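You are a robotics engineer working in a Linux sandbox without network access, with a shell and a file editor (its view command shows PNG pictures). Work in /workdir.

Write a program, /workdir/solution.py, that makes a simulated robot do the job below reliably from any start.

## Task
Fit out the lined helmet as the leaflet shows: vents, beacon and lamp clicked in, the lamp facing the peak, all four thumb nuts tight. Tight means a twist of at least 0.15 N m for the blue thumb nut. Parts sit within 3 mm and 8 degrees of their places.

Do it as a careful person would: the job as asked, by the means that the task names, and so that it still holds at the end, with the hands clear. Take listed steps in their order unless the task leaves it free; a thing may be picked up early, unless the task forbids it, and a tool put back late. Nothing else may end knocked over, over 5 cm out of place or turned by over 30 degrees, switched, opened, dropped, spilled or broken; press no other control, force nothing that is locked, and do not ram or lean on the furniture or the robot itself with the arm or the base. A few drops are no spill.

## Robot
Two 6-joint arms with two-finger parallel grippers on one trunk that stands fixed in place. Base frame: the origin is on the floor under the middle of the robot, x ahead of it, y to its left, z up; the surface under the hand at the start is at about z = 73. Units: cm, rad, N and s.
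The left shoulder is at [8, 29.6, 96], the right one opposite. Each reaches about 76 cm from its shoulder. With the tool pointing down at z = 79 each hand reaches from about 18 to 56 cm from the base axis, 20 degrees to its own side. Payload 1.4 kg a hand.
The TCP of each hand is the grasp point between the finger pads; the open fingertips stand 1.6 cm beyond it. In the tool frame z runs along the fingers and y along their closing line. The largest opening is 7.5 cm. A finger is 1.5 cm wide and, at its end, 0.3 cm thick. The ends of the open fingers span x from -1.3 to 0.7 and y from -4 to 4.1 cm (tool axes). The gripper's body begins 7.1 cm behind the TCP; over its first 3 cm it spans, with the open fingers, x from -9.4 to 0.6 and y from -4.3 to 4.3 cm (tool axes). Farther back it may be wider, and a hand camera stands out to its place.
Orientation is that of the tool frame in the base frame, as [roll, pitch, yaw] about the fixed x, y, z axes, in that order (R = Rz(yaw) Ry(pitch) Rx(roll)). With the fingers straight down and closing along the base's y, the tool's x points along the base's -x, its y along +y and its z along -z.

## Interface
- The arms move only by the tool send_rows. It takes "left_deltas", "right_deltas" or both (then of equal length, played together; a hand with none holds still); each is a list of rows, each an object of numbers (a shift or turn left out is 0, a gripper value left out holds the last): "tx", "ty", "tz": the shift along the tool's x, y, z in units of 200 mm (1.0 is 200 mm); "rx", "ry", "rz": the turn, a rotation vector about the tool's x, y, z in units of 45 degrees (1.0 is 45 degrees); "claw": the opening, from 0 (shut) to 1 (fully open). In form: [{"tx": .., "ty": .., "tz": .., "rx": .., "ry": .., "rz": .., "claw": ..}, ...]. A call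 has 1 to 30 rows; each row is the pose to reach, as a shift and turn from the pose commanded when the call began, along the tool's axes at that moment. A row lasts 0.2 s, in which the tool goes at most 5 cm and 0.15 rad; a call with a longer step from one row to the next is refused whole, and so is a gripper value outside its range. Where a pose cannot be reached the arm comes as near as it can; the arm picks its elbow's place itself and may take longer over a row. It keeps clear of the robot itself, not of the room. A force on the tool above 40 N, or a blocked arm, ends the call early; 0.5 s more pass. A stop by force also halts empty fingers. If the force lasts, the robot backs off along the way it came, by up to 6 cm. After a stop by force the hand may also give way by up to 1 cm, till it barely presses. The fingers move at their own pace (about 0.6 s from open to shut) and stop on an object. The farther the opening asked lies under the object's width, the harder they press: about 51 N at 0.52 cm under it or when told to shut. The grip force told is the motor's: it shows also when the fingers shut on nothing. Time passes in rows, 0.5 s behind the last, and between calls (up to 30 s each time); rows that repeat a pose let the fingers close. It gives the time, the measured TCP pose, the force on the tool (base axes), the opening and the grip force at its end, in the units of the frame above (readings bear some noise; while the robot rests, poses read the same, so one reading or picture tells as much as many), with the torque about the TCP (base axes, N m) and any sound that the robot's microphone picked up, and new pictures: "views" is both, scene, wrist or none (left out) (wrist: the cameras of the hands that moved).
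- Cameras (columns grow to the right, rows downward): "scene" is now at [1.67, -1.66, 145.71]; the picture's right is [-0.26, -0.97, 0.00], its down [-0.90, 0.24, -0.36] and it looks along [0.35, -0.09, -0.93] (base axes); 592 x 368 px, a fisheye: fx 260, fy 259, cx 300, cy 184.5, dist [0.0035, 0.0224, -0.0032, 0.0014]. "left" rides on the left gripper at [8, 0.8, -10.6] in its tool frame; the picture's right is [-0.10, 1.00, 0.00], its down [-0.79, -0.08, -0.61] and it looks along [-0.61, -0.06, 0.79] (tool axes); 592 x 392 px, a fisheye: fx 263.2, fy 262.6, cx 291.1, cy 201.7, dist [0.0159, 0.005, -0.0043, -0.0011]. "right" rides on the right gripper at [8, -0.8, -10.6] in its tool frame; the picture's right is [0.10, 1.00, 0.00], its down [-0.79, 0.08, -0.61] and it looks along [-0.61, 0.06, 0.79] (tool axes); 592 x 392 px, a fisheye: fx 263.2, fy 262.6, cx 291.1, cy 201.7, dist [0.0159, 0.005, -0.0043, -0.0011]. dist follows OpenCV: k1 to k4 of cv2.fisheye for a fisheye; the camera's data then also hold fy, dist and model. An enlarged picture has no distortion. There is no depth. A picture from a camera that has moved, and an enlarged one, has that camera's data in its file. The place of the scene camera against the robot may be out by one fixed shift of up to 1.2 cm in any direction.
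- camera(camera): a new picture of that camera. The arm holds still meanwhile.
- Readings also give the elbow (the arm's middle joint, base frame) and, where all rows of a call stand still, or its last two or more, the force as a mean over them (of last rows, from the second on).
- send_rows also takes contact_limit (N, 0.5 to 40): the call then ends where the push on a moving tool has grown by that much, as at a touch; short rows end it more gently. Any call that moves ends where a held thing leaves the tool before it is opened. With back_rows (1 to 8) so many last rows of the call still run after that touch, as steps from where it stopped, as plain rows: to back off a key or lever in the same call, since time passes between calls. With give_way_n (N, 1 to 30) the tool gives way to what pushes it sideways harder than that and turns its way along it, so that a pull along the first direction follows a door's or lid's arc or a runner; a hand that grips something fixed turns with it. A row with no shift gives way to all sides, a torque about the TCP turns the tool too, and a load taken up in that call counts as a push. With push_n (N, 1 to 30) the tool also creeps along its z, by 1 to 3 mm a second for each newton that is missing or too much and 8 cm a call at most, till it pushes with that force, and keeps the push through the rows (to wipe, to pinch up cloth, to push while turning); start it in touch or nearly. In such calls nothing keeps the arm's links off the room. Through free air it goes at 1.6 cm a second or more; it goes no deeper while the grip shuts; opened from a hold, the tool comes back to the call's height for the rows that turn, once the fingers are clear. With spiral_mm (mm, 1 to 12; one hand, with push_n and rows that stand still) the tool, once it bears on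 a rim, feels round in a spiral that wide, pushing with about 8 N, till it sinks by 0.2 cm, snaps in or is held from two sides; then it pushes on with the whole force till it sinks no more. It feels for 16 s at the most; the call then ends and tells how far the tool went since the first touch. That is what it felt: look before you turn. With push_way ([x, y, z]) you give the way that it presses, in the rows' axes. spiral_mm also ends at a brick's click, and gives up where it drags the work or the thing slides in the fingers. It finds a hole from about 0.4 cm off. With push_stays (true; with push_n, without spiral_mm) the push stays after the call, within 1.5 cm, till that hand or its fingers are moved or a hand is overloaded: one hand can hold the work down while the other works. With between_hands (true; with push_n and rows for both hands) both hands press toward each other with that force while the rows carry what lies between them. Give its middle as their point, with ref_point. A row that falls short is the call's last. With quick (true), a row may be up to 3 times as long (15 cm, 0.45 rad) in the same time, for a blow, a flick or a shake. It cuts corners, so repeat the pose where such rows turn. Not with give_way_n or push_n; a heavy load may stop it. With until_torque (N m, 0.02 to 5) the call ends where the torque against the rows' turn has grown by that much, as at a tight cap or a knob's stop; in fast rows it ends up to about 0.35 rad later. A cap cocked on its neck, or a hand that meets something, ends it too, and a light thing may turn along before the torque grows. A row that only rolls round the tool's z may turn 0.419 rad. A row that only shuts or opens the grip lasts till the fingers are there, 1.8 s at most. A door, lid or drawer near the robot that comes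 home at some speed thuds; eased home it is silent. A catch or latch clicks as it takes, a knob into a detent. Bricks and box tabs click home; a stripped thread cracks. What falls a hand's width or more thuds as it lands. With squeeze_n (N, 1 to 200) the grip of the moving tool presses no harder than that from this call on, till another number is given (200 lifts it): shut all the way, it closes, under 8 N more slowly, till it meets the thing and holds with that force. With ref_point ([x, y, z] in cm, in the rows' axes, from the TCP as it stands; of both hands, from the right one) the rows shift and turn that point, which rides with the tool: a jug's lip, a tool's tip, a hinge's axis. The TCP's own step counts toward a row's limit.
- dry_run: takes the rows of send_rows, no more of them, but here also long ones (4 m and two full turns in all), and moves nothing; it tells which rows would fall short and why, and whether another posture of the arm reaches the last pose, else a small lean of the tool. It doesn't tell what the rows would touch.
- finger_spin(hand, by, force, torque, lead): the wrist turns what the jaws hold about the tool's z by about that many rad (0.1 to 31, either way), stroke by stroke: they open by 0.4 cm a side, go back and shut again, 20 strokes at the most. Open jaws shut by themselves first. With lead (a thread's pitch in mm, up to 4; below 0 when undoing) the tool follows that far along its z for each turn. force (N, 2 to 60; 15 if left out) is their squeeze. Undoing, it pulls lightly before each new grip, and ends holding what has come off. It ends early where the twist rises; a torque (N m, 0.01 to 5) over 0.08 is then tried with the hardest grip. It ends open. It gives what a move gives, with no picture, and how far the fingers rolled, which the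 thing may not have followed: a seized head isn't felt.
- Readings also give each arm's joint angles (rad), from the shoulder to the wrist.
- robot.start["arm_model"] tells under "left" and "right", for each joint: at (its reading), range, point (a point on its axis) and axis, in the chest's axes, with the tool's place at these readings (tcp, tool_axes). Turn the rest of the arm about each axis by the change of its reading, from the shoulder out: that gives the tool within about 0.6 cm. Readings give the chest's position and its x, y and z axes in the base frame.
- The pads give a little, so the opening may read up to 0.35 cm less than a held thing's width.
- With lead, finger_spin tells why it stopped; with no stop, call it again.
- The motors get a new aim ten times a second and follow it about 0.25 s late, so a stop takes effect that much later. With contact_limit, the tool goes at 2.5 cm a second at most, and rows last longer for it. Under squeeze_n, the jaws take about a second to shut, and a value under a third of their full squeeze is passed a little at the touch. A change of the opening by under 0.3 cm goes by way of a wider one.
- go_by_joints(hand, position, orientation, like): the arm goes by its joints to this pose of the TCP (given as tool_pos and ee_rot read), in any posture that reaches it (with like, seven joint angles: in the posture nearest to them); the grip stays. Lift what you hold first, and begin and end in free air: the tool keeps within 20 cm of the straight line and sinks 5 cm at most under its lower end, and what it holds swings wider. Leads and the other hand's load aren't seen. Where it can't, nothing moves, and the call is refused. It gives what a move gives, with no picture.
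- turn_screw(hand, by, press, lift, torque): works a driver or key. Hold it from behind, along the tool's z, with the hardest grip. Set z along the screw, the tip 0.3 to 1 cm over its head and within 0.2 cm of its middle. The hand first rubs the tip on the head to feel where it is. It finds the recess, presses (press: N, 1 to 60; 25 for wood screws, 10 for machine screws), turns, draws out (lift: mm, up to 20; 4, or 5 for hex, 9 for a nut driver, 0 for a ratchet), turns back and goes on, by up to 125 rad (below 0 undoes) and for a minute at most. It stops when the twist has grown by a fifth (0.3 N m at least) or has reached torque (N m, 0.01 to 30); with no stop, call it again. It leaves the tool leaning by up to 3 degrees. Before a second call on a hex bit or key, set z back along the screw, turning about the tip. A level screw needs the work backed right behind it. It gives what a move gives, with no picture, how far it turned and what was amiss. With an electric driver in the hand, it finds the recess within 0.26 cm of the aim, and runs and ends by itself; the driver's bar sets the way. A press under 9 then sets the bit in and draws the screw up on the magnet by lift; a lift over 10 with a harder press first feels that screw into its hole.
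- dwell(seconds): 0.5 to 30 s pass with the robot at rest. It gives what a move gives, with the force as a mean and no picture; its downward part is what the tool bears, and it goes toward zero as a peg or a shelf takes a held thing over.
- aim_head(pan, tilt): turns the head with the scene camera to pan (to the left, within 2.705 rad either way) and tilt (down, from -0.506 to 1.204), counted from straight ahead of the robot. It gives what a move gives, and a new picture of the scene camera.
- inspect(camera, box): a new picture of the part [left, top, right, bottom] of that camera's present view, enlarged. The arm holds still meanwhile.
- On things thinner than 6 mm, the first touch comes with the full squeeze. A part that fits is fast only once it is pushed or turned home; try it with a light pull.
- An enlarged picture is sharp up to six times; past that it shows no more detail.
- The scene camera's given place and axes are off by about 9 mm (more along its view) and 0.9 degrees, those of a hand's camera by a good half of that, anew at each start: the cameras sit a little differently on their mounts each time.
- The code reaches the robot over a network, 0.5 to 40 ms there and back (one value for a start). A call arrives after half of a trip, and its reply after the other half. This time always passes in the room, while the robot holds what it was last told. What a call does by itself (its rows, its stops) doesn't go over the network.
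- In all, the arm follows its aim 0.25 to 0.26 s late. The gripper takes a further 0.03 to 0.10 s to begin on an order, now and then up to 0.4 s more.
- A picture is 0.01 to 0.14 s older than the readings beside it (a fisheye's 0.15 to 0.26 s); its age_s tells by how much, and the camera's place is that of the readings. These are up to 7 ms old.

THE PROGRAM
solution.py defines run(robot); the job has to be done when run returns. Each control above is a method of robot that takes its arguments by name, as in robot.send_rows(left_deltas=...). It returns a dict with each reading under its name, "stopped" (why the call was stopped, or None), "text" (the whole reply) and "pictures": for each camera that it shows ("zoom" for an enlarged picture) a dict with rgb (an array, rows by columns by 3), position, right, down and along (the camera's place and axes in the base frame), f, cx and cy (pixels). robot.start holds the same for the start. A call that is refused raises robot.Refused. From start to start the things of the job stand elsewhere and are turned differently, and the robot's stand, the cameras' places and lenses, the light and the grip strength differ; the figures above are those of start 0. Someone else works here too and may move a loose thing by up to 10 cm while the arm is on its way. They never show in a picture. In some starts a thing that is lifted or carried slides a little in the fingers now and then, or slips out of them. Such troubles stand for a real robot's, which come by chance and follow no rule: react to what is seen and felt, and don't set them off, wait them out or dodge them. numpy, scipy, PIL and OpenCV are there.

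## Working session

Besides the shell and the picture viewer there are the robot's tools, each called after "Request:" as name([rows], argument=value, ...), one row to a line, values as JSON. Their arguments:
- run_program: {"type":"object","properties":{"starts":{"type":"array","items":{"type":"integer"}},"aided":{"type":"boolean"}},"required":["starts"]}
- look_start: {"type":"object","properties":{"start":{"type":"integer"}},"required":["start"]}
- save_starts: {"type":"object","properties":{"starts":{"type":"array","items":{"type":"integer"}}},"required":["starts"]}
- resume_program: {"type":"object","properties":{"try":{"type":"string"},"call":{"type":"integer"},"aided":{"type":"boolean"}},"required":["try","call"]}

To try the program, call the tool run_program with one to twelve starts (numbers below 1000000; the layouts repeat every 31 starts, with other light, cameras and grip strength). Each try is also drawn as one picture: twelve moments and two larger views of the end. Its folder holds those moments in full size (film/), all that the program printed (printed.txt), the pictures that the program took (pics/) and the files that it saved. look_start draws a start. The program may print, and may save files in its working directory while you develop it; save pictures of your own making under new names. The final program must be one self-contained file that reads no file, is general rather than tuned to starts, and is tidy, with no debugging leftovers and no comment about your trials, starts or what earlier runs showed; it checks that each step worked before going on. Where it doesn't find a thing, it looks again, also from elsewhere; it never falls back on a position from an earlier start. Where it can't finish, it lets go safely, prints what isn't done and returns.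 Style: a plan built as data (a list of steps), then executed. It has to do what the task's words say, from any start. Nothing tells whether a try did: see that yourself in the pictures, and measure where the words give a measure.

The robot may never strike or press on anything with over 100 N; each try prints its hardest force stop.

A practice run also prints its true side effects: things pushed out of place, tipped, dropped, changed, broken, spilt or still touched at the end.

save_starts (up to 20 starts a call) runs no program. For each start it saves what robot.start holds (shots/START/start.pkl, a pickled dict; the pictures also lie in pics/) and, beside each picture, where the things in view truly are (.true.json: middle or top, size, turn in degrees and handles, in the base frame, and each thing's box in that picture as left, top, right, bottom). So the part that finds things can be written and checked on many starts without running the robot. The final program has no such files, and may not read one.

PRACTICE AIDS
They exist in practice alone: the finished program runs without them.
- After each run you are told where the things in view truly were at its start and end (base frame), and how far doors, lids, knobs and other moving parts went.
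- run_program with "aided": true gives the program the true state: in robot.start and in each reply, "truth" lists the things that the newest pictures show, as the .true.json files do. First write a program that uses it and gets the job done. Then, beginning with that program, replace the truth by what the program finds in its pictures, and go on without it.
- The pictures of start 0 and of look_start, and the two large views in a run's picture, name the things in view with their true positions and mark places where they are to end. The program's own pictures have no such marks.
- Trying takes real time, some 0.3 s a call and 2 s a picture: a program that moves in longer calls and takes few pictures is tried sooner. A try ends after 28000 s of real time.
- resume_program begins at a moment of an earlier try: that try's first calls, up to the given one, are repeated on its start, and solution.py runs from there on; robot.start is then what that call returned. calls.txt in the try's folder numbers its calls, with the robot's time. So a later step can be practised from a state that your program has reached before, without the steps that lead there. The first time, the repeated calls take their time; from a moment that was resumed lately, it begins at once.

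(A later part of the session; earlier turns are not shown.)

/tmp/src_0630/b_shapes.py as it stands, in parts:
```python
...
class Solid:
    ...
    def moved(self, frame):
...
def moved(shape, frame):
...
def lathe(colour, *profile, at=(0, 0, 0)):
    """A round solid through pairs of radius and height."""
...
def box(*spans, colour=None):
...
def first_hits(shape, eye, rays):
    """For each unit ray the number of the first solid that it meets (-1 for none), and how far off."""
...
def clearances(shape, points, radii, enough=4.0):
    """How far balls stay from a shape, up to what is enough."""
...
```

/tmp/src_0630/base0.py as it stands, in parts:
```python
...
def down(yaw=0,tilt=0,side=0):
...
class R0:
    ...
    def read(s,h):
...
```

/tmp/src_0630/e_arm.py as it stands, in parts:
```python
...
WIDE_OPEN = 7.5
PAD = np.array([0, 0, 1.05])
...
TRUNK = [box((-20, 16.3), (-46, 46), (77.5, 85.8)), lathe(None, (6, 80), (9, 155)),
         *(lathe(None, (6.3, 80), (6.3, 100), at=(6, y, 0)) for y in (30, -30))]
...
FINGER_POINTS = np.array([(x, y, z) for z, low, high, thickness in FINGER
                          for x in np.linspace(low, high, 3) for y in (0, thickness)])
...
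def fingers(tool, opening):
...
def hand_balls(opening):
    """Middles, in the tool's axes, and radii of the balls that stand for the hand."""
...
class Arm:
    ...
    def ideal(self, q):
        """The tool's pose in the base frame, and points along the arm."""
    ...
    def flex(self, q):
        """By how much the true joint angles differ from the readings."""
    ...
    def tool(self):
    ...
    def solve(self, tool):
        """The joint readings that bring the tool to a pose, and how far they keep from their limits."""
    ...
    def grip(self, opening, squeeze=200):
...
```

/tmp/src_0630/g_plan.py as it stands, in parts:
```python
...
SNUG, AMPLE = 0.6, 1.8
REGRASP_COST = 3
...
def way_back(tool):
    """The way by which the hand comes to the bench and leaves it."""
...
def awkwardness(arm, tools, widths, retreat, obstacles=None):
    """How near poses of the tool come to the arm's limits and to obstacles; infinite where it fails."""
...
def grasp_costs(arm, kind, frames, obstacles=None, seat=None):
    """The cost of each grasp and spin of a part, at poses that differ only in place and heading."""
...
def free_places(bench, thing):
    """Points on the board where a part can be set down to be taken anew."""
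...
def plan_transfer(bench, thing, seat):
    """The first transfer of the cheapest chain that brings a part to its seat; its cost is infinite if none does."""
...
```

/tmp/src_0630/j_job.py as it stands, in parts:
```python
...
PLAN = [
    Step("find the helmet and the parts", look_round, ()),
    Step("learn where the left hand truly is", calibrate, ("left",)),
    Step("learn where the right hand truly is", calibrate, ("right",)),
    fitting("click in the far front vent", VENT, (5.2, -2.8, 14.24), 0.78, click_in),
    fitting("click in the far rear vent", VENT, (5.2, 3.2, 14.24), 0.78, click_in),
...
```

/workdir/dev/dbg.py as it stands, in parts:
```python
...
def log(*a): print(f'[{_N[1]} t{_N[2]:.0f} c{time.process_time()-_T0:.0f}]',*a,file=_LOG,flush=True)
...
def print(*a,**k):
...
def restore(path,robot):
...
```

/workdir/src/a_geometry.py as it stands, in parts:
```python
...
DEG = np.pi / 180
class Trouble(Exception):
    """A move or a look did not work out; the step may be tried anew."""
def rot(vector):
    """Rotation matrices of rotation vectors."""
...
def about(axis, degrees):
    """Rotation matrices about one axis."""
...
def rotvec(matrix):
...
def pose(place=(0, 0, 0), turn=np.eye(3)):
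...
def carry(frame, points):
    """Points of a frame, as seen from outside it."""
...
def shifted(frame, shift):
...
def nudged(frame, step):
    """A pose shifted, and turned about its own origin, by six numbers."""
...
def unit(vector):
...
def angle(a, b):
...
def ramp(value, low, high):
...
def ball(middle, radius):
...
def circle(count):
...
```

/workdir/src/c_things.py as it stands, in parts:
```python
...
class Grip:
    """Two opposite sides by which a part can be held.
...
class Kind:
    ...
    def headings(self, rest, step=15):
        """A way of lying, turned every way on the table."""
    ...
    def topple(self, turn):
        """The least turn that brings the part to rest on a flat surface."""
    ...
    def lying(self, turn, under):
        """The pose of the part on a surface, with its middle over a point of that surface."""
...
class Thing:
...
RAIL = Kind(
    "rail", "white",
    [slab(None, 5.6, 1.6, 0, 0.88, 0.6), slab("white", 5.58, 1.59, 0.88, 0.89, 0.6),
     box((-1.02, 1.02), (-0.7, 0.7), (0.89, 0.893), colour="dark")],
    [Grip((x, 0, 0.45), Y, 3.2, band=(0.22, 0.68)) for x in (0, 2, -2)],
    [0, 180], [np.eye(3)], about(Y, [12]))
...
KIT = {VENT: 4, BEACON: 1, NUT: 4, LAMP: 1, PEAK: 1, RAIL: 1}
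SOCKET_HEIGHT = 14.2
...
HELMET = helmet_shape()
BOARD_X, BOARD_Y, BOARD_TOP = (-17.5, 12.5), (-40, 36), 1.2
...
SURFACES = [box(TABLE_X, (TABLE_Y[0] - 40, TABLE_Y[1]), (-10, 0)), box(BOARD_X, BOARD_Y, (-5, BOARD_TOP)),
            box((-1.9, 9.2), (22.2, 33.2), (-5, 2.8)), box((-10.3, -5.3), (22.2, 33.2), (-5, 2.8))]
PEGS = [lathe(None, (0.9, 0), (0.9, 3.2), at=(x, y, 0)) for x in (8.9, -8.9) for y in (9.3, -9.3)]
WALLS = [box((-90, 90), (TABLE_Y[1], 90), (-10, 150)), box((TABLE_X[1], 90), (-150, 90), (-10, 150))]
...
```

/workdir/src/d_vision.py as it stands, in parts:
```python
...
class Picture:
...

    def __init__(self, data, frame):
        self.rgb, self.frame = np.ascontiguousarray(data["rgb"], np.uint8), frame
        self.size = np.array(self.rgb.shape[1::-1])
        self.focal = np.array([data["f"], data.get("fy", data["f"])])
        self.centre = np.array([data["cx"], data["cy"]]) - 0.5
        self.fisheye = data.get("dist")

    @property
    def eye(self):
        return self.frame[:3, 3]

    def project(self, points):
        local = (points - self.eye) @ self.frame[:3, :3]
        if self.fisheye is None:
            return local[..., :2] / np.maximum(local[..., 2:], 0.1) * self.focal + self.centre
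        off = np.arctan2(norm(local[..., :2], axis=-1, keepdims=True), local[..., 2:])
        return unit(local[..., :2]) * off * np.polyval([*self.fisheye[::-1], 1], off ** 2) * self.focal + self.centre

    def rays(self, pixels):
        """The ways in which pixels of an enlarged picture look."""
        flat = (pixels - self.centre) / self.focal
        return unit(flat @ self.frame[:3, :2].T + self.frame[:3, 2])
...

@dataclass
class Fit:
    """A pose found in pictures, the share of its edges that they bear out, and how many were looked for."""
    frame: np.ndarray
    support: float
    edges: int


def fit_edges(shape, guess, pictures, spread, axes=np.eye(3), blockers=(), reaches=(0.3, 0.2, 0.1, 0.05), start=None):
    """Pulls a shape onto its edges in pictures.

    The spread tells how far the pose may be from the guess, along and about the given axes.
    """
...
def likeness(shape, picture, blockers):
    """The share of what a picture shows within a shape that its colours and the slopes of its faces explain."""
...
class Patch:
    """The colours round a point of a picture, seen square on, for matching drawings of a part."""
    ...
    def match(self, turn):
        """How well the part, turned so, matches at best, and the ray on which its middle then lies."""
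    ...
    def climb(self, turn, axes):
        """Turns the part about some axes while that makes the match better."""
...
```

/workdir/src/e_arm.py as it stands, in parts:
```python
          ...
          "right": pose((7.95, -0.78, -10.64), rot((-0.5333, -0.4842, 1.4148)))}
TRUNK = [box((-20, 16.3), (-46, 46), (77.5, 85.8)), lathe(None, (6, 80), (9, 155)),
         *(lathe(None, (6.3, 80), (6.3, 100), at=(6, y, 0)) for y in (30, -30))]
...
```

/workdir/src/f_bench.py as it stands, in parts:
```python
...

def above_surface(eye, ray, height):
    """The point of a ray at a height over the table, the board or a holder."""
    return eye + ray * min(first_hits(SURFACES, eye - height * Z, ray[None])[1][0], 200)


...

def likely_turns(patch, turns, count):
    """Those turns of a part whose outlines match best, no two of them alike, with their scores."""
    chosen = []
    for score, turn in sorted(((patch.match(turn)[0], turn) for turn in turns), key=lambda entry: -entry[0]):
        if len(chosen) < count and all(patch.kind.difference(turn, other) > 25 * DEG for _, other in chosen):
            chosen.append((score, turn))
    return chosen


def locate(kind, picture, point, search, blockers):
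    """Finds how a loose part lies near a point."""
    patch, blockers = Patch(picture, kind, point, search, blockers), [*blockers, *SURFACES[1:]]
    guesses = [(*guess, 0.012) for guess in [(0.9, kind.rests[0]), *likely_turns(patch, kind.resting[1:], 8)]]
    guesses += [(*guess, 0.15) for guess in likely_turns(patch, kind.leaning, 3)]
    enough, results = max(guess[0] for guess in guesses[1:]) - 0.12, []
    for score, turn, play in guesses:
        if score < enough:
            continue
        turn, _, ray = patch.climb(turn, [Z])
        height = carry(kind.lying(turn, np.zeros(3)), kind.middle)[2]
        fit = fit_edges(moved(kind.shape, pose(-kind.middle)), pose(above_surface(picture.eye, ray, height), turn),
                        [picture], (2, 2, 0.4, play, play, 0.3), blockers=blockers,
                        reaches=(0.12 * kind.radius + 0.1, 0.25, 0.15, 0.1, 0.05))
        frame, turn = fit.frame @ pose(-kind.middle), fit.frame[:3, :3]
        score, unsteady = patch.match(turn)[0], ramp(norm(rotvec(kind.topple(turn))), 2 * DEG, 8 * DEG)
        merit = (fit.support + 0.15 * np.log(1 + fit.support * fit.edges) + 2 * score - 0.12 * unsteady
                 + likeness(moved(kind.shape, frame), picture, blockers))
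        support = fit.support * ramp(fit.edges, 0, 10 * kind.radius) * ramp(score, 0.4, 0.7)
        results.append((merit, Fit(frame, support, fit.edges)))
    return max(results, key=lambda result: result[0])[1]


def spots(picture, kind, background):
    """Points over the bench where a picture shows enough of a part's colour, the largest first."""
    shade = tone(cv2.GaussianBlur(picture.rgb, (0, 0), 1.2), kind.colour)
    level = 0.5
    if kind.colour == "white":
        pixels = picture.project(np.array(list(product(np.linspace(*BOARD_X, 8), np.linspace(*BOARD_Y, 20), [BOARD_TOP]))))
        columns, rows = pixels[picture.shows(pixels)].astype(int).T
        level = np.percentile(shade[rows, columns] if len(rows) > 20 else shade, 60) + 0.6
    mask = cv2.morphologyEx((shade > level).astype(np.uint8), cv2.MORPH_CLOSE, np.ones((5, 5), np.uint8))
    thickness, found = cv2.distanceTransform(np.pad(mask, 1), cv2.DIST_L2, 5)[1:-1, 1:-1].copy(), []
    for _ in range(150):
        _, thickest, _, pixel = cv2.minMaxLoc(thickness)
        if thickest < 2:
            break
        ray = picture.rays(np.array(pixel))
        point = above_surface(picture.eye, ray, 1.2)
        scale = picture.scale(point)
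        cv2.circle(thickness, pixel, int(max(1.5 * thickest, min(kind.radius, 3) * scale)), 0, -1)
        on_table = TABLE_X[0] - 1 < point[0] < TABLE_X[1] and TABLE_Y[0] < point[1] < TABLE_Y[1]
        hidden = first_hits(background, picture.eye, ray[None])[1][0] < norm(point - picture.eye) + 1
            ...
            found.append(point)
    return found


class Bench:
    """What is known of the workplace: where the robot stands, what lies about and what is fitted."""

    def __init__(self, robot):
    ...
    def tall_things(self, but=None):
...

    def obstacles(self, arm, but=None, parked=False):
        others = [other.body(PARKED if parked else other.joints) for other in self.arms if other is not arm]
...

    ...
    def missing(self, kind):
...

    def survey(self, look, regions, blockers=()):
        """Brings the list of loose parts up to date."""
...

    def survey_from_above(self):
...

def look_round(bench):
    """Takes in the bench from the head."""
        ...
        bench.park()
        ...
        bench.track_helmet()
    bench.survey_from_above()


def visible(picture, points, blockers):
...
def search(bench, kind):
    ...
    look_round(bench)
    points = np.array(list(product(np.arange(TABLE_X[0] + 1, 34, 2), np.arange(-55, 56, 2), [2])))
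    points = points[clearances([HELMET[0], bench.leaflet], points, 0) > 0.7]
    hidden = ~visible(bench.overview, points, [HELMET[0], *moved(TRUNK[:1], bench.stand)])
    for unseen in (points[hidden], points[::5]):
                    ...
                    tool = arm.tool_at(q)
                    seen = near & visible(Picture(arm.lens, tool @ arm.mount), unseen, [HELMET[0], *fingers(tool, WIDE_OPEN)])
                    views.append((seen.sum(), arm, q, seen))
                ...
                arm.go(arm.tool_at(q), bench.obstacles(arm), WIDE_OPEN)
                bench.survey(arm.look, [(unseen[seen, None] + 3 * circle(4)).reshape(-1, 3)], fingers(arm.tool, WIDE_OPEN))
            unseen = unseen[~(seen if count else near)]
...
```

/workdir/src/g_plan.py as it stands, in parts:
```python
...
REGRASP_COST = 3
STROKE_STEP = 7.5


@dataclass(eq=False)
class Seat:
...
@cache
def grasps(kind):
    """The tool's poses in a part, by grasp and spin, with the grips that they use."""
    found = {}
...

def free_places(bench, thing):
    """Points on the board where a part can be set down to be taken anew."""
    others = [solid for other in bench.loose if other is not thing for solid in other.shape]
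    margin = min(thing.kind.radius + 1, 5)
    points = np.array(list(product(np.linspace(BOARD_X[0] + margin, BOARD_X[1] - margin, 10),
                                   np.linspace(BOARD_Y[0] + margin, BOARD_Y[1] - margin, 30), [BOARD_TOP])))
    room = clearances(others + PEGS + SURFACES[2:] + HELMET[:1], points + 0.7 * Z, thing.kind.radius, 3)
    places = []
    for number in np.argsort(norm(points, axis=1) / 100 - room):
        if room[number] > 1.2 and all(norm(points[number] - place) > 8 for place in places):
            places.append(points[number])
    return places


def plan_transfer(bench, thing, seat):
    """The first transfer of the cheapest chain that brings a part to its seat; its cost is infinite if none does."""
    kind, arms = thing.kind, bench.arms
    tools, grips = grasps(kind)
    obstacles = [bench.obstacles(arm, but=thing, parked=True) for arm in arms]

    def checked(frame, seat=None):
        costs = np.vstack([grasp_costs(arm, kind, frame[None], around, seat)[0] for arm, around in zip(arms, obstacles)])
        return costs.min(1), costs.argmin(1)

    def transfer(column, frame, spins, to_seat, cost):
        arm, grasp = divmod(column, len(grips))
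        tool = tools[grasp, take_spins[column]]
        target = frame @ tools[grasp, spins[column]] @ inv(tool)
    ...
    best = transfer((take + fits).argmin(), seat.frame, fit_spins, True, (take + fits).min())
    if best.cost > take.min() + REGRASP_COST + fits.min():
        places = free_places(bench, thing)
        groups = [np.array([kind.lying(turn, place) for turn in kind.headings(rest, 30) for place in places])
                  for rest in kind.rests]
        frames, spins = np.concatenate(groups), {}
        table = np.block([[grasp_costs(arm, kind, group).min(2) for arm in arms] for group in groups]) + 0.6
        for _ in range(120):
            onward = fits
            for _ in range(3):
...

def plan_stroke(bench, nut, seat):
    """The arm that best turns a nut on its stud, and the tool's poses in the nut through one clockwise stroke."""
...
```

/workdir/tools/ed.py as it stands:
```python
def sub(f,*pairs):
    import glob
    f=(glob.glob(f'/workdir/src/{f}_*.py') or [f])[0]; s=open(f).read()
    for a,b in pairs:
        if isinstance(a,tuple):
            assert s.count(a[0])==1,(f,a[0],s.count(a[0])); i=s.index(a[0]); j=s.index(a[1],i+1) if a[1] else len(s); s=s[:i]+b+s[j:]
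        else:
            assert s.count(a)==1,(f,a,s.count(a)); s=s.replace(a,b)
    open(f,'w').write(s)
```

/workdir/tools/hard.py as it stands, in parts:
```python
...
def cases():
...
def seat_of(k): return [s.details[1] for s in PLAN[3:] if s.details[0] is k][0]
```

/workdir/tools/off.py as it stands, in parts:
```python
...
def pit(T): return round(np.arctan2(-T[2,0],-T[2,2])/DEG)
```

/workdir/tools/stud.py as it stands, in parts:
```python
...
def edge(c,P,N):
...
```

```bash
cd /workdir && python3 - <<'E'
import sys; sys.path.insert(0,'tools')
from ed import sub
sub('c',("PEGS = [","FLOORS = [*SURFACES, box((-7.5, 7.5), (-15, 11.5), (13, SOCKET_HEIGHT))]\nPEGS = ["),
("""    @property
    def hull(self):
        return self.kind.hull.moved(self.frame)
""","""    @property
    def hull(self):
        return self.kind.hull.moved(self.frame)

    def touches(self, point):
        return clearances([self.hull], point[None], 0)[0] < 0.6
"""))
sub('e',("TRUNK = [box((-20, 16.3), (-46, 46), (77.5, 85.8)), lathe(None, (6, 80), (9, 155)),",
"SHELF = box((-20, 16.3), (-46, 46), (77.5, 85.8))\nTRUNK = [SHELF, lathe(None, (6, 80), (9, 155)),"))
sub('f',(('def above_surface(','def likely_turns('),'''def floor_under(points):
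    """The height of the table, the board or a holder under points; beside the table it is far down."""
    return np.max([np.where(((points > low) & (points < high))[..., :2].all(-1), high[2], -99)
                   for low, high in (solid.bounds for solid in SURFACES)], 0)


def over_floors(eye, ray, height):
    """The points of a ray that are at some height over the bench or over the helmet's crown."""
    points = []
    for low, high in (solid.bounds for solid in FLOORS):
        point = eye + ray * (high[2] + height - eye[2]) / min(ray[2], -0.05)
        if ((point > low) & (point < high))[:2].all() and floor_under(point + 0.6 * circle(4)).min() <= high[2]:
            points.append(point)
    return [point for point in points if point[2] < eye[2]]


def grounded(kind, frame, eye):
    """The pose of a part on the bench, slid along the line of sight till it touches."""
    way = unit(eye - frame[:3, 3])
    for _ in range(3):
        gap = clearances(SURFACES, carry(frame, kind.points), 0).min()
        frame = shifted(frame, -way * gap * (gap < 3))
    return frame


'''),
(("    for score, turn, play in guesses:\n","def spots("),'''    for _, turn, play in (guess for guess in guesses if guess[0] > enough):
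        turn, _, ray = patch.climb(turn, [Z])
        height = carry(kind.lying(turn, np.zeros(3)), kind.middle)[2]
        middles = [middle for middle in over_floors(picture.eye, ray, height) if abs(middle[2] - point[2]) < 5]
        for middle in middles or [picture.eye + patch.range * ray]:
            fit = fit_edges(moved(kind.shape, pose(-kind.middle)), pose(middle, turn), [picture],
                            (2, 2, 0.4, play, play, 0.3), blockers=blockers,
                            reaches=(0.12 * kind.radius + 0.1, 0.25, 0.15, 0.1, 0.05))
            frame = fit.frame @ pose(-kind.middle)
            score = patch.match(frame[:3, :3])[0]
            unsteady = ramp(norm(rotvec(kind.topple(frame[:3, :3]))), 2 * DEG, 8 * DEG)
            merit = (fit.support + 0.15 * np.log(1 + fit.support * fit.edges) + 2 * score - 0.15 * unsteady
                     + likeness(moved(kind.shape, frame), picture, blockers) + 0.1 * (frame[2, 2] > 0.9))
            support = fit.support * ramp(fit.edges, 0, 10 * kind.radius) * ramp(score, 0.4, 0.7)
            results.append((merit, Fit(frame, support, fit.edges)))
    return max(results, key=lambda result: result[0])[1]


'''),
("def spots(picture, kind, background):\n    \"\"\"Points over the bench where","def spots(picture, kind, blockers):\n    \"\"\"Points where"),
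(("        point = above_surface(picture.eye, ray, 1.2)\n","class Bench"),'''        free, blot = first_hits(blockers, picture.eye, ray[None])[1][0], 1.5 * thickest + 3
        for point in over_floors(picture.eye, ray, 1.2):
            scale = picture.scale(point)
            blot = max(blot, min(kind.radius, 3) * scale)
            in_view = free > norm(point - picture.eye) + (1 if point[2] < SOCKET_HEIGHT else -2)
            if in_view and min(0.16 * kind.radius, 1) < thickest / scale < 1.3 * kind.radius:
                found.append(point)
        cv2.circle(thickness, pixel, int(blot), 0, -1)
    return found


'''),
('''    def obstacles(self, arm, but=None, parked=False):''','''    def screens(self, arm=None, tool=None):
        """What may hide things from the scene camera, or from a hand's camera now or with the tool at a pose."""
        if arm is None:
            return [*self.tall_things(), SHELF.moved(self.stand)]
        hand = fingers(arm.tool if tool is None else tool, arm.opening)
        return [*self.tall_things(), SHELF.moved(shifted(arm.stand, (0.5, 0, 0.3))), *hand]

    def obstacles(self, arm, but=None, parked=False):'''),
(("    def survey(self, look","def look_round("),'''    def survey(self, regions, arm=None):
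        """Brings the list of loose parts up to date, by the scene camera or by a hand's."""
        look, blockers = (arm or self).look, self.screens(arm)
        pictures = [look(region) for region in regions]
        self.loose = [thing for thing in self.loose if not any(is_gone(thing, view, blockers) for view in pictures)]
        placed = [Thing(thing.kind, self.helmet @ thing.frame) for thing in self.fitted]
        for kind in filter(self.missing, KIT):
            found = []
            for point in (point for picture in pictures for point in spots(picture, kind, blockers)):
                sure = [thing for support, thing in found if support > 0.7]
                known = [thing for thing in self.loose + placed + sure if thing.kind.colour == kind.colour]
                if len(sure) < self.missing(kind) and not any(thing.touches(point) for thing in known):
                    close = look(ball(point, 1.6 * kind.radius))
                    fit = locate(kind, close, point, 0.7 * kind.radius, blockers)
                    found.append((fit.support, Thing(kind, grounded(kind, fit.frame, close.eye))))
            for support, thing in sorted(found, key=lambda entry: -entry[0]):
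                others = [other for other in self.loose + placed if other.kind is kind]
                is_new = all(norm(other.middle - thing.middle) > kind.radius for other in others)
                if support > 0.45 and is_new and floor_under(thing.middle) >= 0 and self.missing(kind):
                    self.loose.append(thing)


def in_sight(picture, thing, blockers):
    rim = thing.middle + min(0.7 * thing.kind.radius, 1.3) * circle(6)
    return visible(picture, rim, blockers).all()


def is_gone(thing, picture, blockers, least=0.75):
    """Whether a picture shows the place of a part without it."""
    return (in_sight(picture, thing, blockers)
            and Patch(picture, thing.kind, thing.middle, 0.5, blockers).match(thing.frame[:3, :3])[0] < least)


'''),
("    bench.survey_from_above()\n","    bench.survey([list(product((-22, 30), (y - 24, y + 24), [0])) for y in (-38, -2, 34)])\n"),
("[HELMET[0], *moved(TRUNK[:1], bench.stand)])","bench.screens())"),
("np.arange(-55, 56, 2), [2])))","np.arange(-55, 56, 2), [0.5])))"),
("points = points[clearances([HELMET[0], bench.leaflet], points, 0) > 0.7]","points = points[clearances([HELMET[0], bench.leaflet], points + Z, 0) > 0.7]"),
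("unseen, [HELMET[0], *fingers(tool, WIDE_OPEN)])","unseen, bench.screens(arm, tool))"),
("bench.survey(arm.look, [(unseen[seen, None] + 3 * circle(4)).reshape(-1, 3)], fingers(arm.tool, WIDE_OPEN))","bench.survey([(unseen[seen, None] + 3 * circle(4)).reshape(-1, 3)], arm)"),
)
sub('c',("    frame: np.ndarray\n    picture: object = None\n","    frame: np.ndarray\n"))
sub('g',(("def free_places(","def plan_transfer("),'''def free_places(bench, thing):
    """Points of the bench, well away from its edges, where a part may be set down to be taken anew."""
    points = np.array(list(product(np.arange(-15, 13, 2.5), np.arange(-52.5, 50, 2.5), [0.0])))
    points[:, 2] = floor_under(points)
    size = min(thing.kind.radius, 3)
    floors = floor_under(points[:, None] + (size + 0.9) * circle(8))
    points = points[(floors == points[:, 2:]).all(1) & (points[:, 2] <= BOARD_TOP)]
    room = clearances(neighbours(bench, thing), points + 0.7 * Z, size, thing.kind.radius + 1)
    places = []
    for number in np.argsort(norm(points, axis=1) / 100 - room - points[:, 2]):
        if room[number] > 1.2 and all(norm(points[number] - place) > 8 for place in places):
            places.append(points[number])
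    return places[:20]


def neighbours(bench, thing):
    others = [other.hull for other in bench.loose if other is not thing]
    return others + PEGS + SURFACES[2:] + HELMET[:1] + [bench.leaflet]


def lies_free(bench, thing, frame):
    """Whether a part at a pose would lie on one level and clear of everything else."""
    points = carry(frame, thing.kind.hull.points)
    return np.ptp(floor_under(points)) == 0 and clearances(neighbours(bench, thing), points, 0).min() > 1


'''),
("""        places = free_places(bench, thing)
        groups""","""        groups"""),
("""    if best.cost > take.min() + REGRASP_COST + fits.min():
""","""    places = free_places(bench, thing)
    if places and best.cost > take.min() + REGRASP_COST + fits.min():
"""),
("""        groups = [np.array([kind.lying(turn, place) for turn in kind.headings(rest, 30) for place in places])
                  for rest in kind.rests]
""","""        groups = [np.array([kind.lying(turn, place) for turn in kind.headings(rest, 30) for place in places])
                  for rest in kind.rests]
"""),
("""        for _ in range(120):
            onward""","""        if kind.radius > 3:
            table[[not lies_free(bench, thing, frame) for frame in frames]] = np.inf
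        for _ in range(120):
            onward"""),
("def plan_stroke(",'''def can_take(bench, thing, shifts):
    """Whether a hand could take a part if it were shifted by so much."""
    frames = shifted(thing.frame, shifts)
    costs = [grasp_costs(arm, thing.kind, frames, bench.obstacles(arm, but=thing, parked=True)) for arm in bench.arms]
    return np.isfinite(np.min(costs, axis=(0, 2, 3)))


def free_run(bench, thing, way):
    """How far a part can slide one way before it meets something or an edge."""
    points, lengths = carry(thing.frame, thing.kind.hull.points[::3]), np.arange(0, 14.1, 0.25)
    floor = floor_under(thing.middle)
    around = neighbours(bench, thing) + WALLS + [solid for solid in SURFACES if solid.bounds[1][2] > floor]
    room = clearances(around, points + lengths[:, None, None] * way, 0, 1).min(1)
    free = (room > min(room[0], 0) - 0.05) & (floor_under(thing.middle + np.outer(lengths + 0.7, way)) == floor)
    return lengths[np.minimum.accumulate(free)].max(initial=0)


def shoving_poses(thing, way, probe):
    """Poses of the tool at which some of its points touch a part from behind, and how well each would push."""
    random = np.random.default_rng(3)
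    turns = Rotation.random(9000, random_state=random).as_matrix()
    turns = turns[turns[:, 2, 2] < -0.3]
    axes, floor = np.c_[way, np.cross(Z, way), Z], floor_under(thing.middle)
    under = np.r_[thing.middle[:2], floor]
    part = (carry(thing.frame, thing.kind.points) - under) @ axes
    points = probe @ np.swapaxes(turns, 1, 2) @ axes
    lift = 0.4 - points[..., 2].min(1)
    ahead, aside, up = points[..., 0], points[..., 1], points[..., 2] + lift[:, None]
    front, foot = (np.where(up < height, ahead, -np.inf).max(1) for height in (part[:, 2].max(), 0.9))
    face = (up < part[:, 2].max()) & (ahead > front[:, None] - 0.25)
    left, right = np.where(face, aside, -np.inf).max(1), np.where(face, aside, np.inf).min(1)
    places = under + np.c_[part[:, 0].min() - front, -(left + right) / 2, lift] @ axes.T
    return pose(places, turns), ramp(left - right, 1.5, 0.3) + ramp(front - foot, 0.3, 1.5)


def plan_shove(bench, thing):
    """The shove with the fingertips that brings a part nearest to where it can be taken."""
    ways = circle(12)
    runs, goals = np.array([free_run(bench, thing, way) for way in ways]), []
    for length in (0.75, 1.5, 2.5, 4, 6, 8, 11, 14):
        shifts = (ways * np.minimum(runs, length)[:, None])[runs > 0.7 * length]
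        if len(goals) < 8 and len(shifts):
            goals += list(shifts[can_take(bench, thing, shifts)])
    goals, best = np.array(goals or [-thing.middle * (1, 0, 0)]), None
    shifts = ways * np.minimum(runs, SHOVE_LENGTH)[:, None]
    left = norm(goals[:, None, None] - np.multiply.outer((0.3, 0.6, 1), shifts), axis=-1).min((0, 1))
    for number, opening, arm in product(np.argsort(left), (0, 0.9), bench.arms):
        if runs[number] < 0.5 or left[number] > (best.cost if best else norm(goals, axis=1).min()):
            continue
        way, shift, obstacles = ways[number], shifts[number], bench.obstacles(arm, but=thing, parked=True)
        probe = FINGER_EDGES + Y * opening / 2
        tools, costs = shoving_poses(thing, way, np.r_[probe, probe * (1, -1, 1)])
        costs += left[number]
        for along in (-0.5 * way, shift / 2, shift):
            some = np.isfinite(costs)
            costs[some] += awkwardness(arm, shifted(tools[some], along), np.full(some.sum(), opening - SNUG),
                                       3 * way_back(tools[some]), obstacles) / 3
        if costs.min() < (best.cost if best else np.inf):
            best = Shove(arm, shifted(tools[costs.argmin()], -0.5 * way), opening, shift + 0.5 * way, costs.min())
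    if best is None:
        raise Trouble(f"no hand reaches the {thing.kind.name}")
    return best


def plan_stroke('''),
("@cache\ndef grasps",'''@dataclass
class Shove:
    """One push along the bench: where the tool starts and how far it goes."""
    arm: Arm
    tool: np.ndarray
    opening: float
    way: np.ndarray
    cost: float


@cache
def grasps'''),
("STROKE_STEP = 7.5\n","STROKE_STEP = 7.5\nSHOVE_LENGTH = 2.5\nFINGER_EDGES = np.linspace(FINGER_POINTS[:24], FINGER_POINTS[6:30], 3, endpoint=False).reshape(-1, 3)\n"))
E
cat > /tmp/a.py <<'E'
exec(open('/workdir/tools/hard.py').read())
for s,b,t in cases():
    o=[]; t0=time.time(); m=t.middle
    for i in range(7):
        if can_take(b,t,np.zeros((1,3)))[0]: o.append(f'OK {plan_transfer(b,t,seat_of(t.kind)).cost:.1f}'); break
        try: v=plan_shove(b,t)
        except Trouble as e: o.append('NONE'); break
        o.append(f'{v.arm.name[0]}{v.way[:2]}o{v.opening}c{v.cost:.1f}t{angle(v.tool[:3,2],-Z)/DEG:.0f}'); t.frame=shifted(t.frame,v.way-.5*unit(v.way))
    print(s,t.kind.name,m[:2],*o,f'{time.time()-t0:.0f}s')
E
export OMP_NUM_THREADS=1 OPENBLAS_NUM_THREADS=1; python3 /tmp/a.py
```

```text
1 vent [16.5  7.6] OK 4.9 0s
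2 vent [16.9  3.9] NONE 1s
2 thumb nut [15.5 -7.7] OK 0.8 0s
7 vent [15.07  4.7 ] OK 1.9 0s
9 beacon [20.68 33.48] l[0. 3.]o0.9c0.7t39 OK 1.9 1s
12 vent [13.9 -5.9] r[-0. -3.]o0c0.6t6 OK 1.2 3s
12 thumb nut [-19.8 -31.7] OK 0.5 0s
13 thumb nut [-20.8 -38.4] r[0. 3.]o0c2.2t42 r[0. 3.]o0c1.3t42 r[0. 3.]o0c1.3t42 r[-0. -3.]o0c1.5t47 r[0. 3.]o0c1.3t42 r[-0. -3.]o0c1.5t47 r[0. 3.]o0c1.3t42 29s
13 thumb nut [-20.3  -6.6] NONE 3s
14 vent [16.3  9.1] NONE 1s
14 vent [11.9 30.4] OK 4.8 0s
14 rail [-18.8  -34.18] OK inf 1s
15 vent [13.8 -4.1] r[0. 3.]o0.9c1.4t26 r[0. 3.]o0.9c1.5t26 l[-0. -3.]o0c1.6t24 r[0. 3.]o0.9c1.5t26 l[-0. -3.]o0c1.6t24 r[0. 3.]o0.9c1.5t26 l[-0. -3.]o0c1.6t24 21s
```

```bash
cd /workdir && cat > /tmp/b.py <<'E'
exec(open('/workdir/tools/hard.py').read())
R=Rotation.random(16000,random_state=0).as_matrix(); R=R[R[:,2,2]<-.3]
def feas(b,t,p,w,at=PAD,R=R):
    out=[np.zeros((0,4,4))]
    for arm in b.arms:
        T=pose(p,R)@pose(-at); q,sl=arm.solve(T); ok=sl>.05
        if ok.any(): r=arm.room(q[ok],w,b.obstacles(arm,but=t,parked=True),.5,3); out.append(T[ok][r>.1])
    return np.concatenate(out)
for n,(s,b,t) in enumerate(cases()):
    if n not in eval(sys.argv[1]): continue
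    print(s,t.kind.name,t.middle,[free_run(b,t,w) for w in circle(12)]); g=t.kind.grips[0]; c=carry(t.frame,g.centre)
    for dx in ((2,1,0,-1,-2,-3) if n==1 else (4,3,2,1,0) if n==12 else (2,1.5,1,0,-1,-2)):
        S=np.array([(dx,dy,0) for dy in range(12,-13,-2)]); G=can_take(b,t,S); row=''
        for sh,ok in zip(S,G):
            if ok: row+='  G'; continue
            T=feas(b,t,c+sh+.2*Z,g.width+.6)
            row+=f'{np.arcsin(np.abs(T[:,2,1]).min())/DEG:3.0f}' if len(T) else '  .' if len(feas(b,t,(c+sh)*(1,1,0)+.6*Z,0,1.6*Z)) else '   '
        print(f'{dx:4}',row)
E
export OMP_NUM_THREADS=1 OPENBLAS_NUM_THREADS=1; python3 /tmp/b.py 1,7 > /tmp/o1 & python3 /tmp/b.py 8,12 > /tmp/o2; wait; cat /tmp/o1 /tmp/o2
```

```text
2 vent [16.9   3.9   0.96] [14.0, 14.0, 14.0, 14.0, 6.25, 3.5, 3.0, 3.5, 6.25, 9.75, 14.0, 14.0]
   2   G  G  G  G  G 14  . 14 11  G  G  G  G
   1   G  G  G  G  G  G  . 23  G  G  G  G 19
   0   G  G  G  G  G  G    11 11  G  G  G   
  -1   G  G  G  G  G  G       12  3  G  G  G
  -2   G  G  G  G  G  G  9           G 17  G
  -3   G  G  G  G 19  .              .  .  2
13 thumb nut [-20.8  -38.4    0.75] [2.25, 2.5, 4.5, 14.0, 2.5, 1.25, 0.75, 1.25, 2.5, 14.0, 14.0, 2.5]
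   2   .  .  .  G  G  G  .  .  .  G  G  G  G
 1.5   7  G  G  G  G  G  .  .  .  G  G  G  G
   1   G  G  G  G  G  G 10  .  .  G  G  G  G
   0   1  .  7  7  7  9  .  .  .  .  1  G  G
  -1   .  .  .  .  .  .  .  .  .  .  .  7  7
  -2   .  .  .  .              .  .  .  .  .
13 thumb nut [-20.3   -6.6    0.75] [1.75, 2.0, 3.5, 14.0, 3.5, 1.75, 1.25, 1.75, 3.5, 14.0, 3.5, 2.0]
   2   .  .        .  .  .  .  .  .  .  .  .
 1.5   .  .  .  .  .  .  .  .  .  .  G  G  G
   1   .  .  .  .  .  .  .  .  2  G  G  G  G
   0   .  .  .  .  .  .  .  2  1  G  G  G  G
  -1      .        .  .  .  .  .  1  1  1  1
  -2                     .  .  .  .  .  .  .
15 vent [13.8  -4.1   0.96] [14.0, 14.0, 14.0, 14.0, 0.0, 0.0, 0.0, 0.0, 0.0, 14.0, 14.0, 14.0]
   4   G  G  G  G  G  G  G  G  G  G  G  G  G
   3   G  G  G  G  G  G  G  G  G  G  G  G  G
   2   G  G  G  G  G  G  G  G  G  G  G  G  G
   1   G  G  G  G  G  G  G  G  G  G  G  G  G
   0   2 10 17 20 20 20 19 13  4  G  G  G  G
```

```bash
cd /workdir && python3 - <<'E'
import sys; sys.path.insert(0,'tools')
from ed import sub
sub('c',("    The fingertips stay within the band, a span of heights in the part.\n","    The fingertips stay within the band, a span of heights in the part. A grip that does not fit\n    only serves to turn the part over or to fetch it out of a tight spot.\n"),
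("ROUND = range(0, 360, 15)\n",'''def askew(height, *widths):
    """Grips across a round part that are more and more aslant to its axis."""
    return [Grip((0, 0, height), about(X, 11 * k) @ Y, width, fits=False, cost=1.5 * k) for k, width in enumerate(widths, 1)]


ROUND = range(0, 360, 15)
'''),
("Grip((0, 0, 0.15), Z, 1.9, fits=False)],","Grip((0, 0, 0.15), Z, 1.9, fits=False),\n     Grip((0, 0, 0.7), Y, 2.6, band=(0.55, 0.5), fits=False, cost=1), *askew(0.6, 2.7)],"),
("[Grip((0, 0, 0.6), Y, 2.8, band=(0.2, 1.3))],","[Grip((0, 0, 0.6), Y, 2.8, band=(0.2, 1.3)), *askew(0.7, 2.9, 3)],"),
("Grip((0, 0, 0.75), Z, 1.5, fits=False)],","Grip((0, 0, 0.75), Z, 1.5, fits=False),\n     *askew(1.15, 2.3)],"))
sub('e',("np.minimum(slack, bend - 0.05)","np.minimum(slack, bend - 0.05) - np.maximum(stretch - 1, 0)"))
sub('g',("        ahead = -X if grip.closing is Z else -Z\n","        ahead = np.cross(grip.closing, Y if grip.closing is X else X)\n"),
("(0.7 if obstacles else 0.3)","(0.7 if obstacles else 0.4)"),
(("def shoving_poses(","def plan_stroke("),'''def touching(thing, way, probe, turns):
    """Poses of the tool at which some of its points touch a part from behind, and how poorly each would push."""
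    axes, under = np.c_[way, np.cross(Z, way), Z], np.r_[thing.middle[:2], floor_under(thing.middle)]
    part = (carry(thing.frame, thing.kind.points) - under) @ axes
    ahead, aside, up = np.moveaxis(probe @ (np.swapaxes(turns, 1, 2) @ axes), -1, 0)
    lift = 0.5 * thing.middle[2] - 0.5 * under[2] - up.min(1)
    low, lowest = (up + lift[:, None] < height for height in part[:, 2].max() * np.array([1, 0.5]))
    front, foot = (np.where(some, ahead, -np.inf).max(1) for some in (low, lowest))
    face = low & (ahead > front[:, None] - 0.25)
    left, right = np.where(face, aside, -np.inf).max(1), np.where(face, aside, np.inf).min(1)
    places = under + np.c_[part[:, 0].min() - front, -(left + right) / 2, lift] @ axes.T
    return pose(places, turns), ramp(left - right, 1.5, 0.3) + ramp(front - foot, 0.3, 1.5)


def best_shove(bench, arm, thing, shift, probe, opening):
    """Searches the turns of the tool for the best one to shove a part with; the cost is infinite if none does."""
    random, way, obstacles = np.random.default_rng(3), unit(shift), bench.obstacles(arm, but=thing, parked=True)
    turns = Rotation.random(2000, random_state=random).as_matrix()
    turns = turns[turns[:, 2, 2] < -0.2]
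    for spread in (0.12, 0.06, 0.03, 0.015, 0):
        tools, costs = touching(thing, way, probe, turns)
        tools = shifted(tools, np.array([-RUN_UP * way, shift])[:, None])
        q, slack = arm.solve(np.r_[tools, shifted(tools, 3 * way_back(tools))])
        slack, room = slack.min(0), np.full(len(turns), -9.0)
        some = np.argsort(-np.minimum(slack, 0.1), kind="stable")[:400]
        room[some] = arm.room(q[:, some], opening, obstacles, 0.35, caution=3).min(0)
        fault = np.maximum(0.06 - slack, 0) * 5 + np.maximum(0.1 - room, 0)
        costs += ramp(slack, 0.3, 0.06) + ramp(room, 0.35, 0.1) + 50 * fault + 9 * (fault > 0)
        best = np.argsort(costs)[:10]
        turns = np.r_[turns[best], rot(random.normal(0, spread, (120, 3))) @ turns[np.tile(best, 12)]]
    return Shove(arm, tools[0, best[0]], opening, shift + RUN_UP * way, np.inf if fault[best[0]] else costs[best[0]])


def ways_out(bench, thing):
    """Shifts that would bring a part to where it can be taken, the shortest first."""
    ways = circle(12)
    runs = np.array([free_run(bench, thing, way) for way in ways])
    for length in (0.7, 1.2, 1.8, 2.5, 3.5, 5, 7, 10, 14):
        open_ = np.flatnonzero(runs > 0.75 * length)
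        shifts = (ways * np.minimum(runs, length)[:, None])[open_]
        for number in open_[can_take(bench, thing, shifts)] if len(open_) else ():
            yield ways[number] * min(runs[number], length + 0.5)
            runs[number] = 0


def plan_shove(bench, thing):
    """The first shove with the fingertips on the shortest way to where a part can be taken."""
    for shift in ways_out(bench, thing):
        for length in (min(norm(shift), 2.5), 0.8):
            shoves = [best_shove(bench, arm, thing, length * unit(shift), finger_edges(opening), opening)
                      for arm, opening in product(bench.arms, (0, 0.9))]
            best = min(shoves, key=lambda shove: shove.cost)
            if np.isfinite(best.cost):
                return best
    raise Trouble(f"no hand reaches the {thing.kind.name}")


def finger_edges(opening):
    points = np.linspace(FINGER_POINTS[:24], FINGER_POINTS[6:30], 3, endpoint=False).reshape(-1, 3) + Y * opening / 2
    return np.r_[points, points * (1, -1, 1)]


'''),
(("SHOVE_LENGTH = 2.5","\n\n@dataclass(eq=False)\nclass Seat"),"RUN_UP = 0.5\n"))
E
export OMP_NUM_THREADS=1 OPENBLAS_NUM_THREADS=1; python3 /tmp/a.py
```

```text
1 vent [16.5  7.6] OK 4.9 0s
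2 vent [16.9  3.9] OK 7.3 2s
2 thumb nut [15.5 -7.7] OK 0.8 0s
7 vent [15.07  4.7 ] OK 1.9 0s
9 beacon [20.68 33.48] OK 8.1 3s
12 vent [13.9 -5.9] OK 5.9 2s
12 thumb nut [-19.8 -31.7] OK 0.5 0s
13 thumb nut [-20.8 -38.4] r[0. 3.]o0c0.0t43 r[0. 3.]o0c0.0t46 r[0. 3.]o0c0.0t48 r[0. 3.]o0c0.0t49 OK 8.4 22s
13 thumb nut [-20.3  -6.6] NONE 5s
14 vent [16.3  9.1] NONE 2s
14 vent [11.9 30.4] OK 4.8 2s
14 rail [-18.8  -34.18] OK inf 1s
15 vent [13.8 -4.1] OK 5.9 2s
```

```bash
cd /workdir && cat > /tmp/b.py <<'E'
exec(open('/workdir/tools/hard.py').read())
C=list(cases())
def why(b,arm,t,T,w):
    q,sl=arm.solve(T); tool,links=arm.ideal(q+arm.flex(q)); P,r=hand_balls(w); P=carry(arm.stand,np.r_[carry(tool,P),links]); r=np.r_[r,[4.8]*7]
    O=b.obstacles(arm,but=t,parked=True); c=np.array([clearances([o],P,r) for o in O])
    return f'sl{sl:.2f} '+' '.join(f'o{i}p{c[i].argmin()}:{c[i].min():.2f}' for i in np.flatnonzero(c.min(1)<.3))
s,b,t=C[8]
for sh in ways_out(b,t):
    for arm in b.arms:
        v=best_shove(b,arm,t,unit(sh)*.8,finger_edges(0),0); print(sh,arm.name,v.cost,v.tool[:3,2],arm.solve(v.tool)[0],why(b,arm,t,v.tool,0),'|',why(b,arm,t,shifted(v.tool,3*way_back(v.tool)),0))
s,b,t=C[11]; P=free_places(b,t); print(np.array(P)[:,:2].T, [sum(lies_free(b,t,RAIL.lying(h,p)) for h in RAIL.headings(np.eye(3),30)) for p in P])
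G=grasps(RAIL)[0]
for a in b.arms:
    c=grasp_costs(a,RAIL,seat_of(RAIL).frame[None],b.obstacles(a,but=t,parked=True),seat_of(RAIL))[0].min(1); print(a.name,sorted({pit(g) for g in G[np.isfinite(c),0]}))
    c=grasp_costs(a,RAIL,t.frame[None],b.obstacles(a,but=t,parked=True))[0].min(1); print('take',sorted({pit(g) for g in G[np.isfinite(c),0]}))
print([(o.kind.name,o.middle[:2]) for o in b.loose])
E
python3 /tmp/b.py
```

```text
[ 1.15 -1.99  0.  ] left inf [-0.46 -0.32 -0.83] [ 0.89  0.54  2.25  0.4   0.97 -0.7 ] sl0.80 o10p96:-0.51 o17p105:-0.21 o24p105:-0.47 | sl0.83 o10p51:-0.02 o25p105:-0.09
[ 1.15 -1.99  0.  ] right inf [-0.52 -0.17 -0.84] [ 1.17  1.21  1.    1.3   1.15 -0.46] sl0.24 o10p35:-0.43 o14p105:-0.27 | sl0.14 o10p17:-0.23 o17p104:-0.01
[-0. -4.  0.] left inf [-0.49  0.04 -0.87] [ 0.97  0.76  1.9   0.83  1.17 -0.59] sl0.71 o10p96:0.29 | sl0.60 o24p105:0.21
[-0. -4.  0.] right inf [-0.15 -0.29 -0.95] [1.18 1.06 1.22 1.15 1.54 0.97] sl0.39 o10p35:-0.12 o14p91:-0.32 | sl0.30 o10p17:-0.15
[[  2.5 -10.   12.5   0.  -15.   -7.5   7.5 -10.    7.5 -12.5  -5.    7.5  12.5]
 [ 45.   45.   45.  -47.5 -47.5 -52.5 -52.5 -20.  -17.5  15.  -32.5  17.5 -45. ]] [12, 12, 12, 12, 12, 12, 12, 12, 0, 2, 4, 0, 4]
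left []
take []
right [-50, -45]
take [-40, -35, -30, -25, -20, -15, -10, -5, 0, 5, 10, 15, 20, 25, 30, 35, 40, 45, 50]
[('vent', array([-2.83, 23.15])), ('vent', array([-6.73, 18.47])), ('vent', array([11.65, 30.14])), ('vent', array([16.32,  9.13])), ('beacon', array([-3.78, 34.57])), ('thumb nut', array([-15.35, -13.53])), ('thumb nut', array([-11.05, -29.14])), ('thumb nut', array([ -9.06, -37.64])), ('thumb nut', array([  3.35, -36.54])), ('lamp', array([-21.05,   2.88])), ('peak', array([  4.89, -28.22])), ('rail', array([-18.8 , -34.18]))]
```

```bash
cd /workdir && cat > /tmp/c.py <<'E'
exec(open('/workdir/tools/hard.py').read())
b=restore(sorted(glob.glob(f'/workdir/runs/019_start14/ck*.pkl'))[0])[0]
b.loose=[]
for a in b.arms: a.offsets*=0; a.sag*=0
for x,y in [(47.5,0),*product((52.5,57.5),(-10,-5,0,5,10))]:
    for a in b.arms: a.stand=pose((-x,-y,-73))
    b.fitted=[]; o=[]
    for s in PLAN[3:]:
        if s.skill is install:
            k,seat,_=s.details; G,gr=grasps(k)
            for tilt in ((0,-6) if k is RAIL else (0,) if not k.is_round else ()):
                c=np.min([grasp_costs(a,k,nudged(seat.frame,np.r_[0,0,0,Y*tilt*DEG])[None],b.obstacles(a,parked=True),seat)[0].min(1) for a in b.arms],0)
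                for w in sorted({g.width for g in gr}):
                    P=[pit(T) for T,g,cc in zip(G[:,0],gr,c) if g.width==w and np.isfinite(cc) and pit(T)>=-30]; o.append(f'{k.name[0]}{w}:'+(f'{min(P)}..{max(P)}' if P else '-'))
            b.fitted.append(Thing(k,seat.frame))
    print(x,y,' '.join(o))
E
python3 /tmp/c.py
```

```text
47.5 0 r3.2:-30..50 r3.2:-30..50 p1.45:-30..55 p4.9:5..55 l3.4:20..50 l3.8:- l3.85:20..50
52.5 -10 r3.2:-30..50 r3.2:-30..50 p1.45:-30..55 p4.9:10..55 l3.4:-30..50 l3.8:- l3.85:15..50
52.5 -5 r3.2:-30..50 r3.2:-30..50 p1.45:-30..55 p4.9:10..55 l3.4:-30..50 l3.8:- l3.85:20..50
52.5 0 r3.2:-30..50 r3.2:-30..50 p1.45:-30..55 p4.9:15..55 l3.4:-30..50 l3.8:- l3.85:30..50
52.5 5 r3.2:-30..50 r3.2:-30..50 p1.45:-30..55 p4.9:20..55 l3.4:-30..50 l3.8:- l3.85:25..50
52.5 10 r3.2:-30..50 r3.2:-30..50 p1.45:-30..55 p4.9:25..55 l3.4:-30..50 l3.8:- l3.85:15..50
57.5 -10 r3.2:- r3.2:-30..50 p1.45:- p4.9:20..55 l3.4:- l3.8:- l3.85:25..50
57.5 -5 r3.2:- r3.2:-30..50 p1.45:- p4.9:20..55 l3.4:- l3.8:- l3.85:30..50
57.5 0 r3.2:- r3.2:-30..50 p1.45:55..55 p4.9:25..55 l3.4:- l3.8:- l3.85:40..50
57.5 5 r3.2:- r3.2:-30..50 p1.45:55..55 p4.9:30..55 l3.4:- l3.8:- l3.85:35..50
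57.5 10 r3.2:- r3.2:-30..50 p1.45:- p4.9:35..55 l3.4:- l3.8:- l3.85:30..50
```

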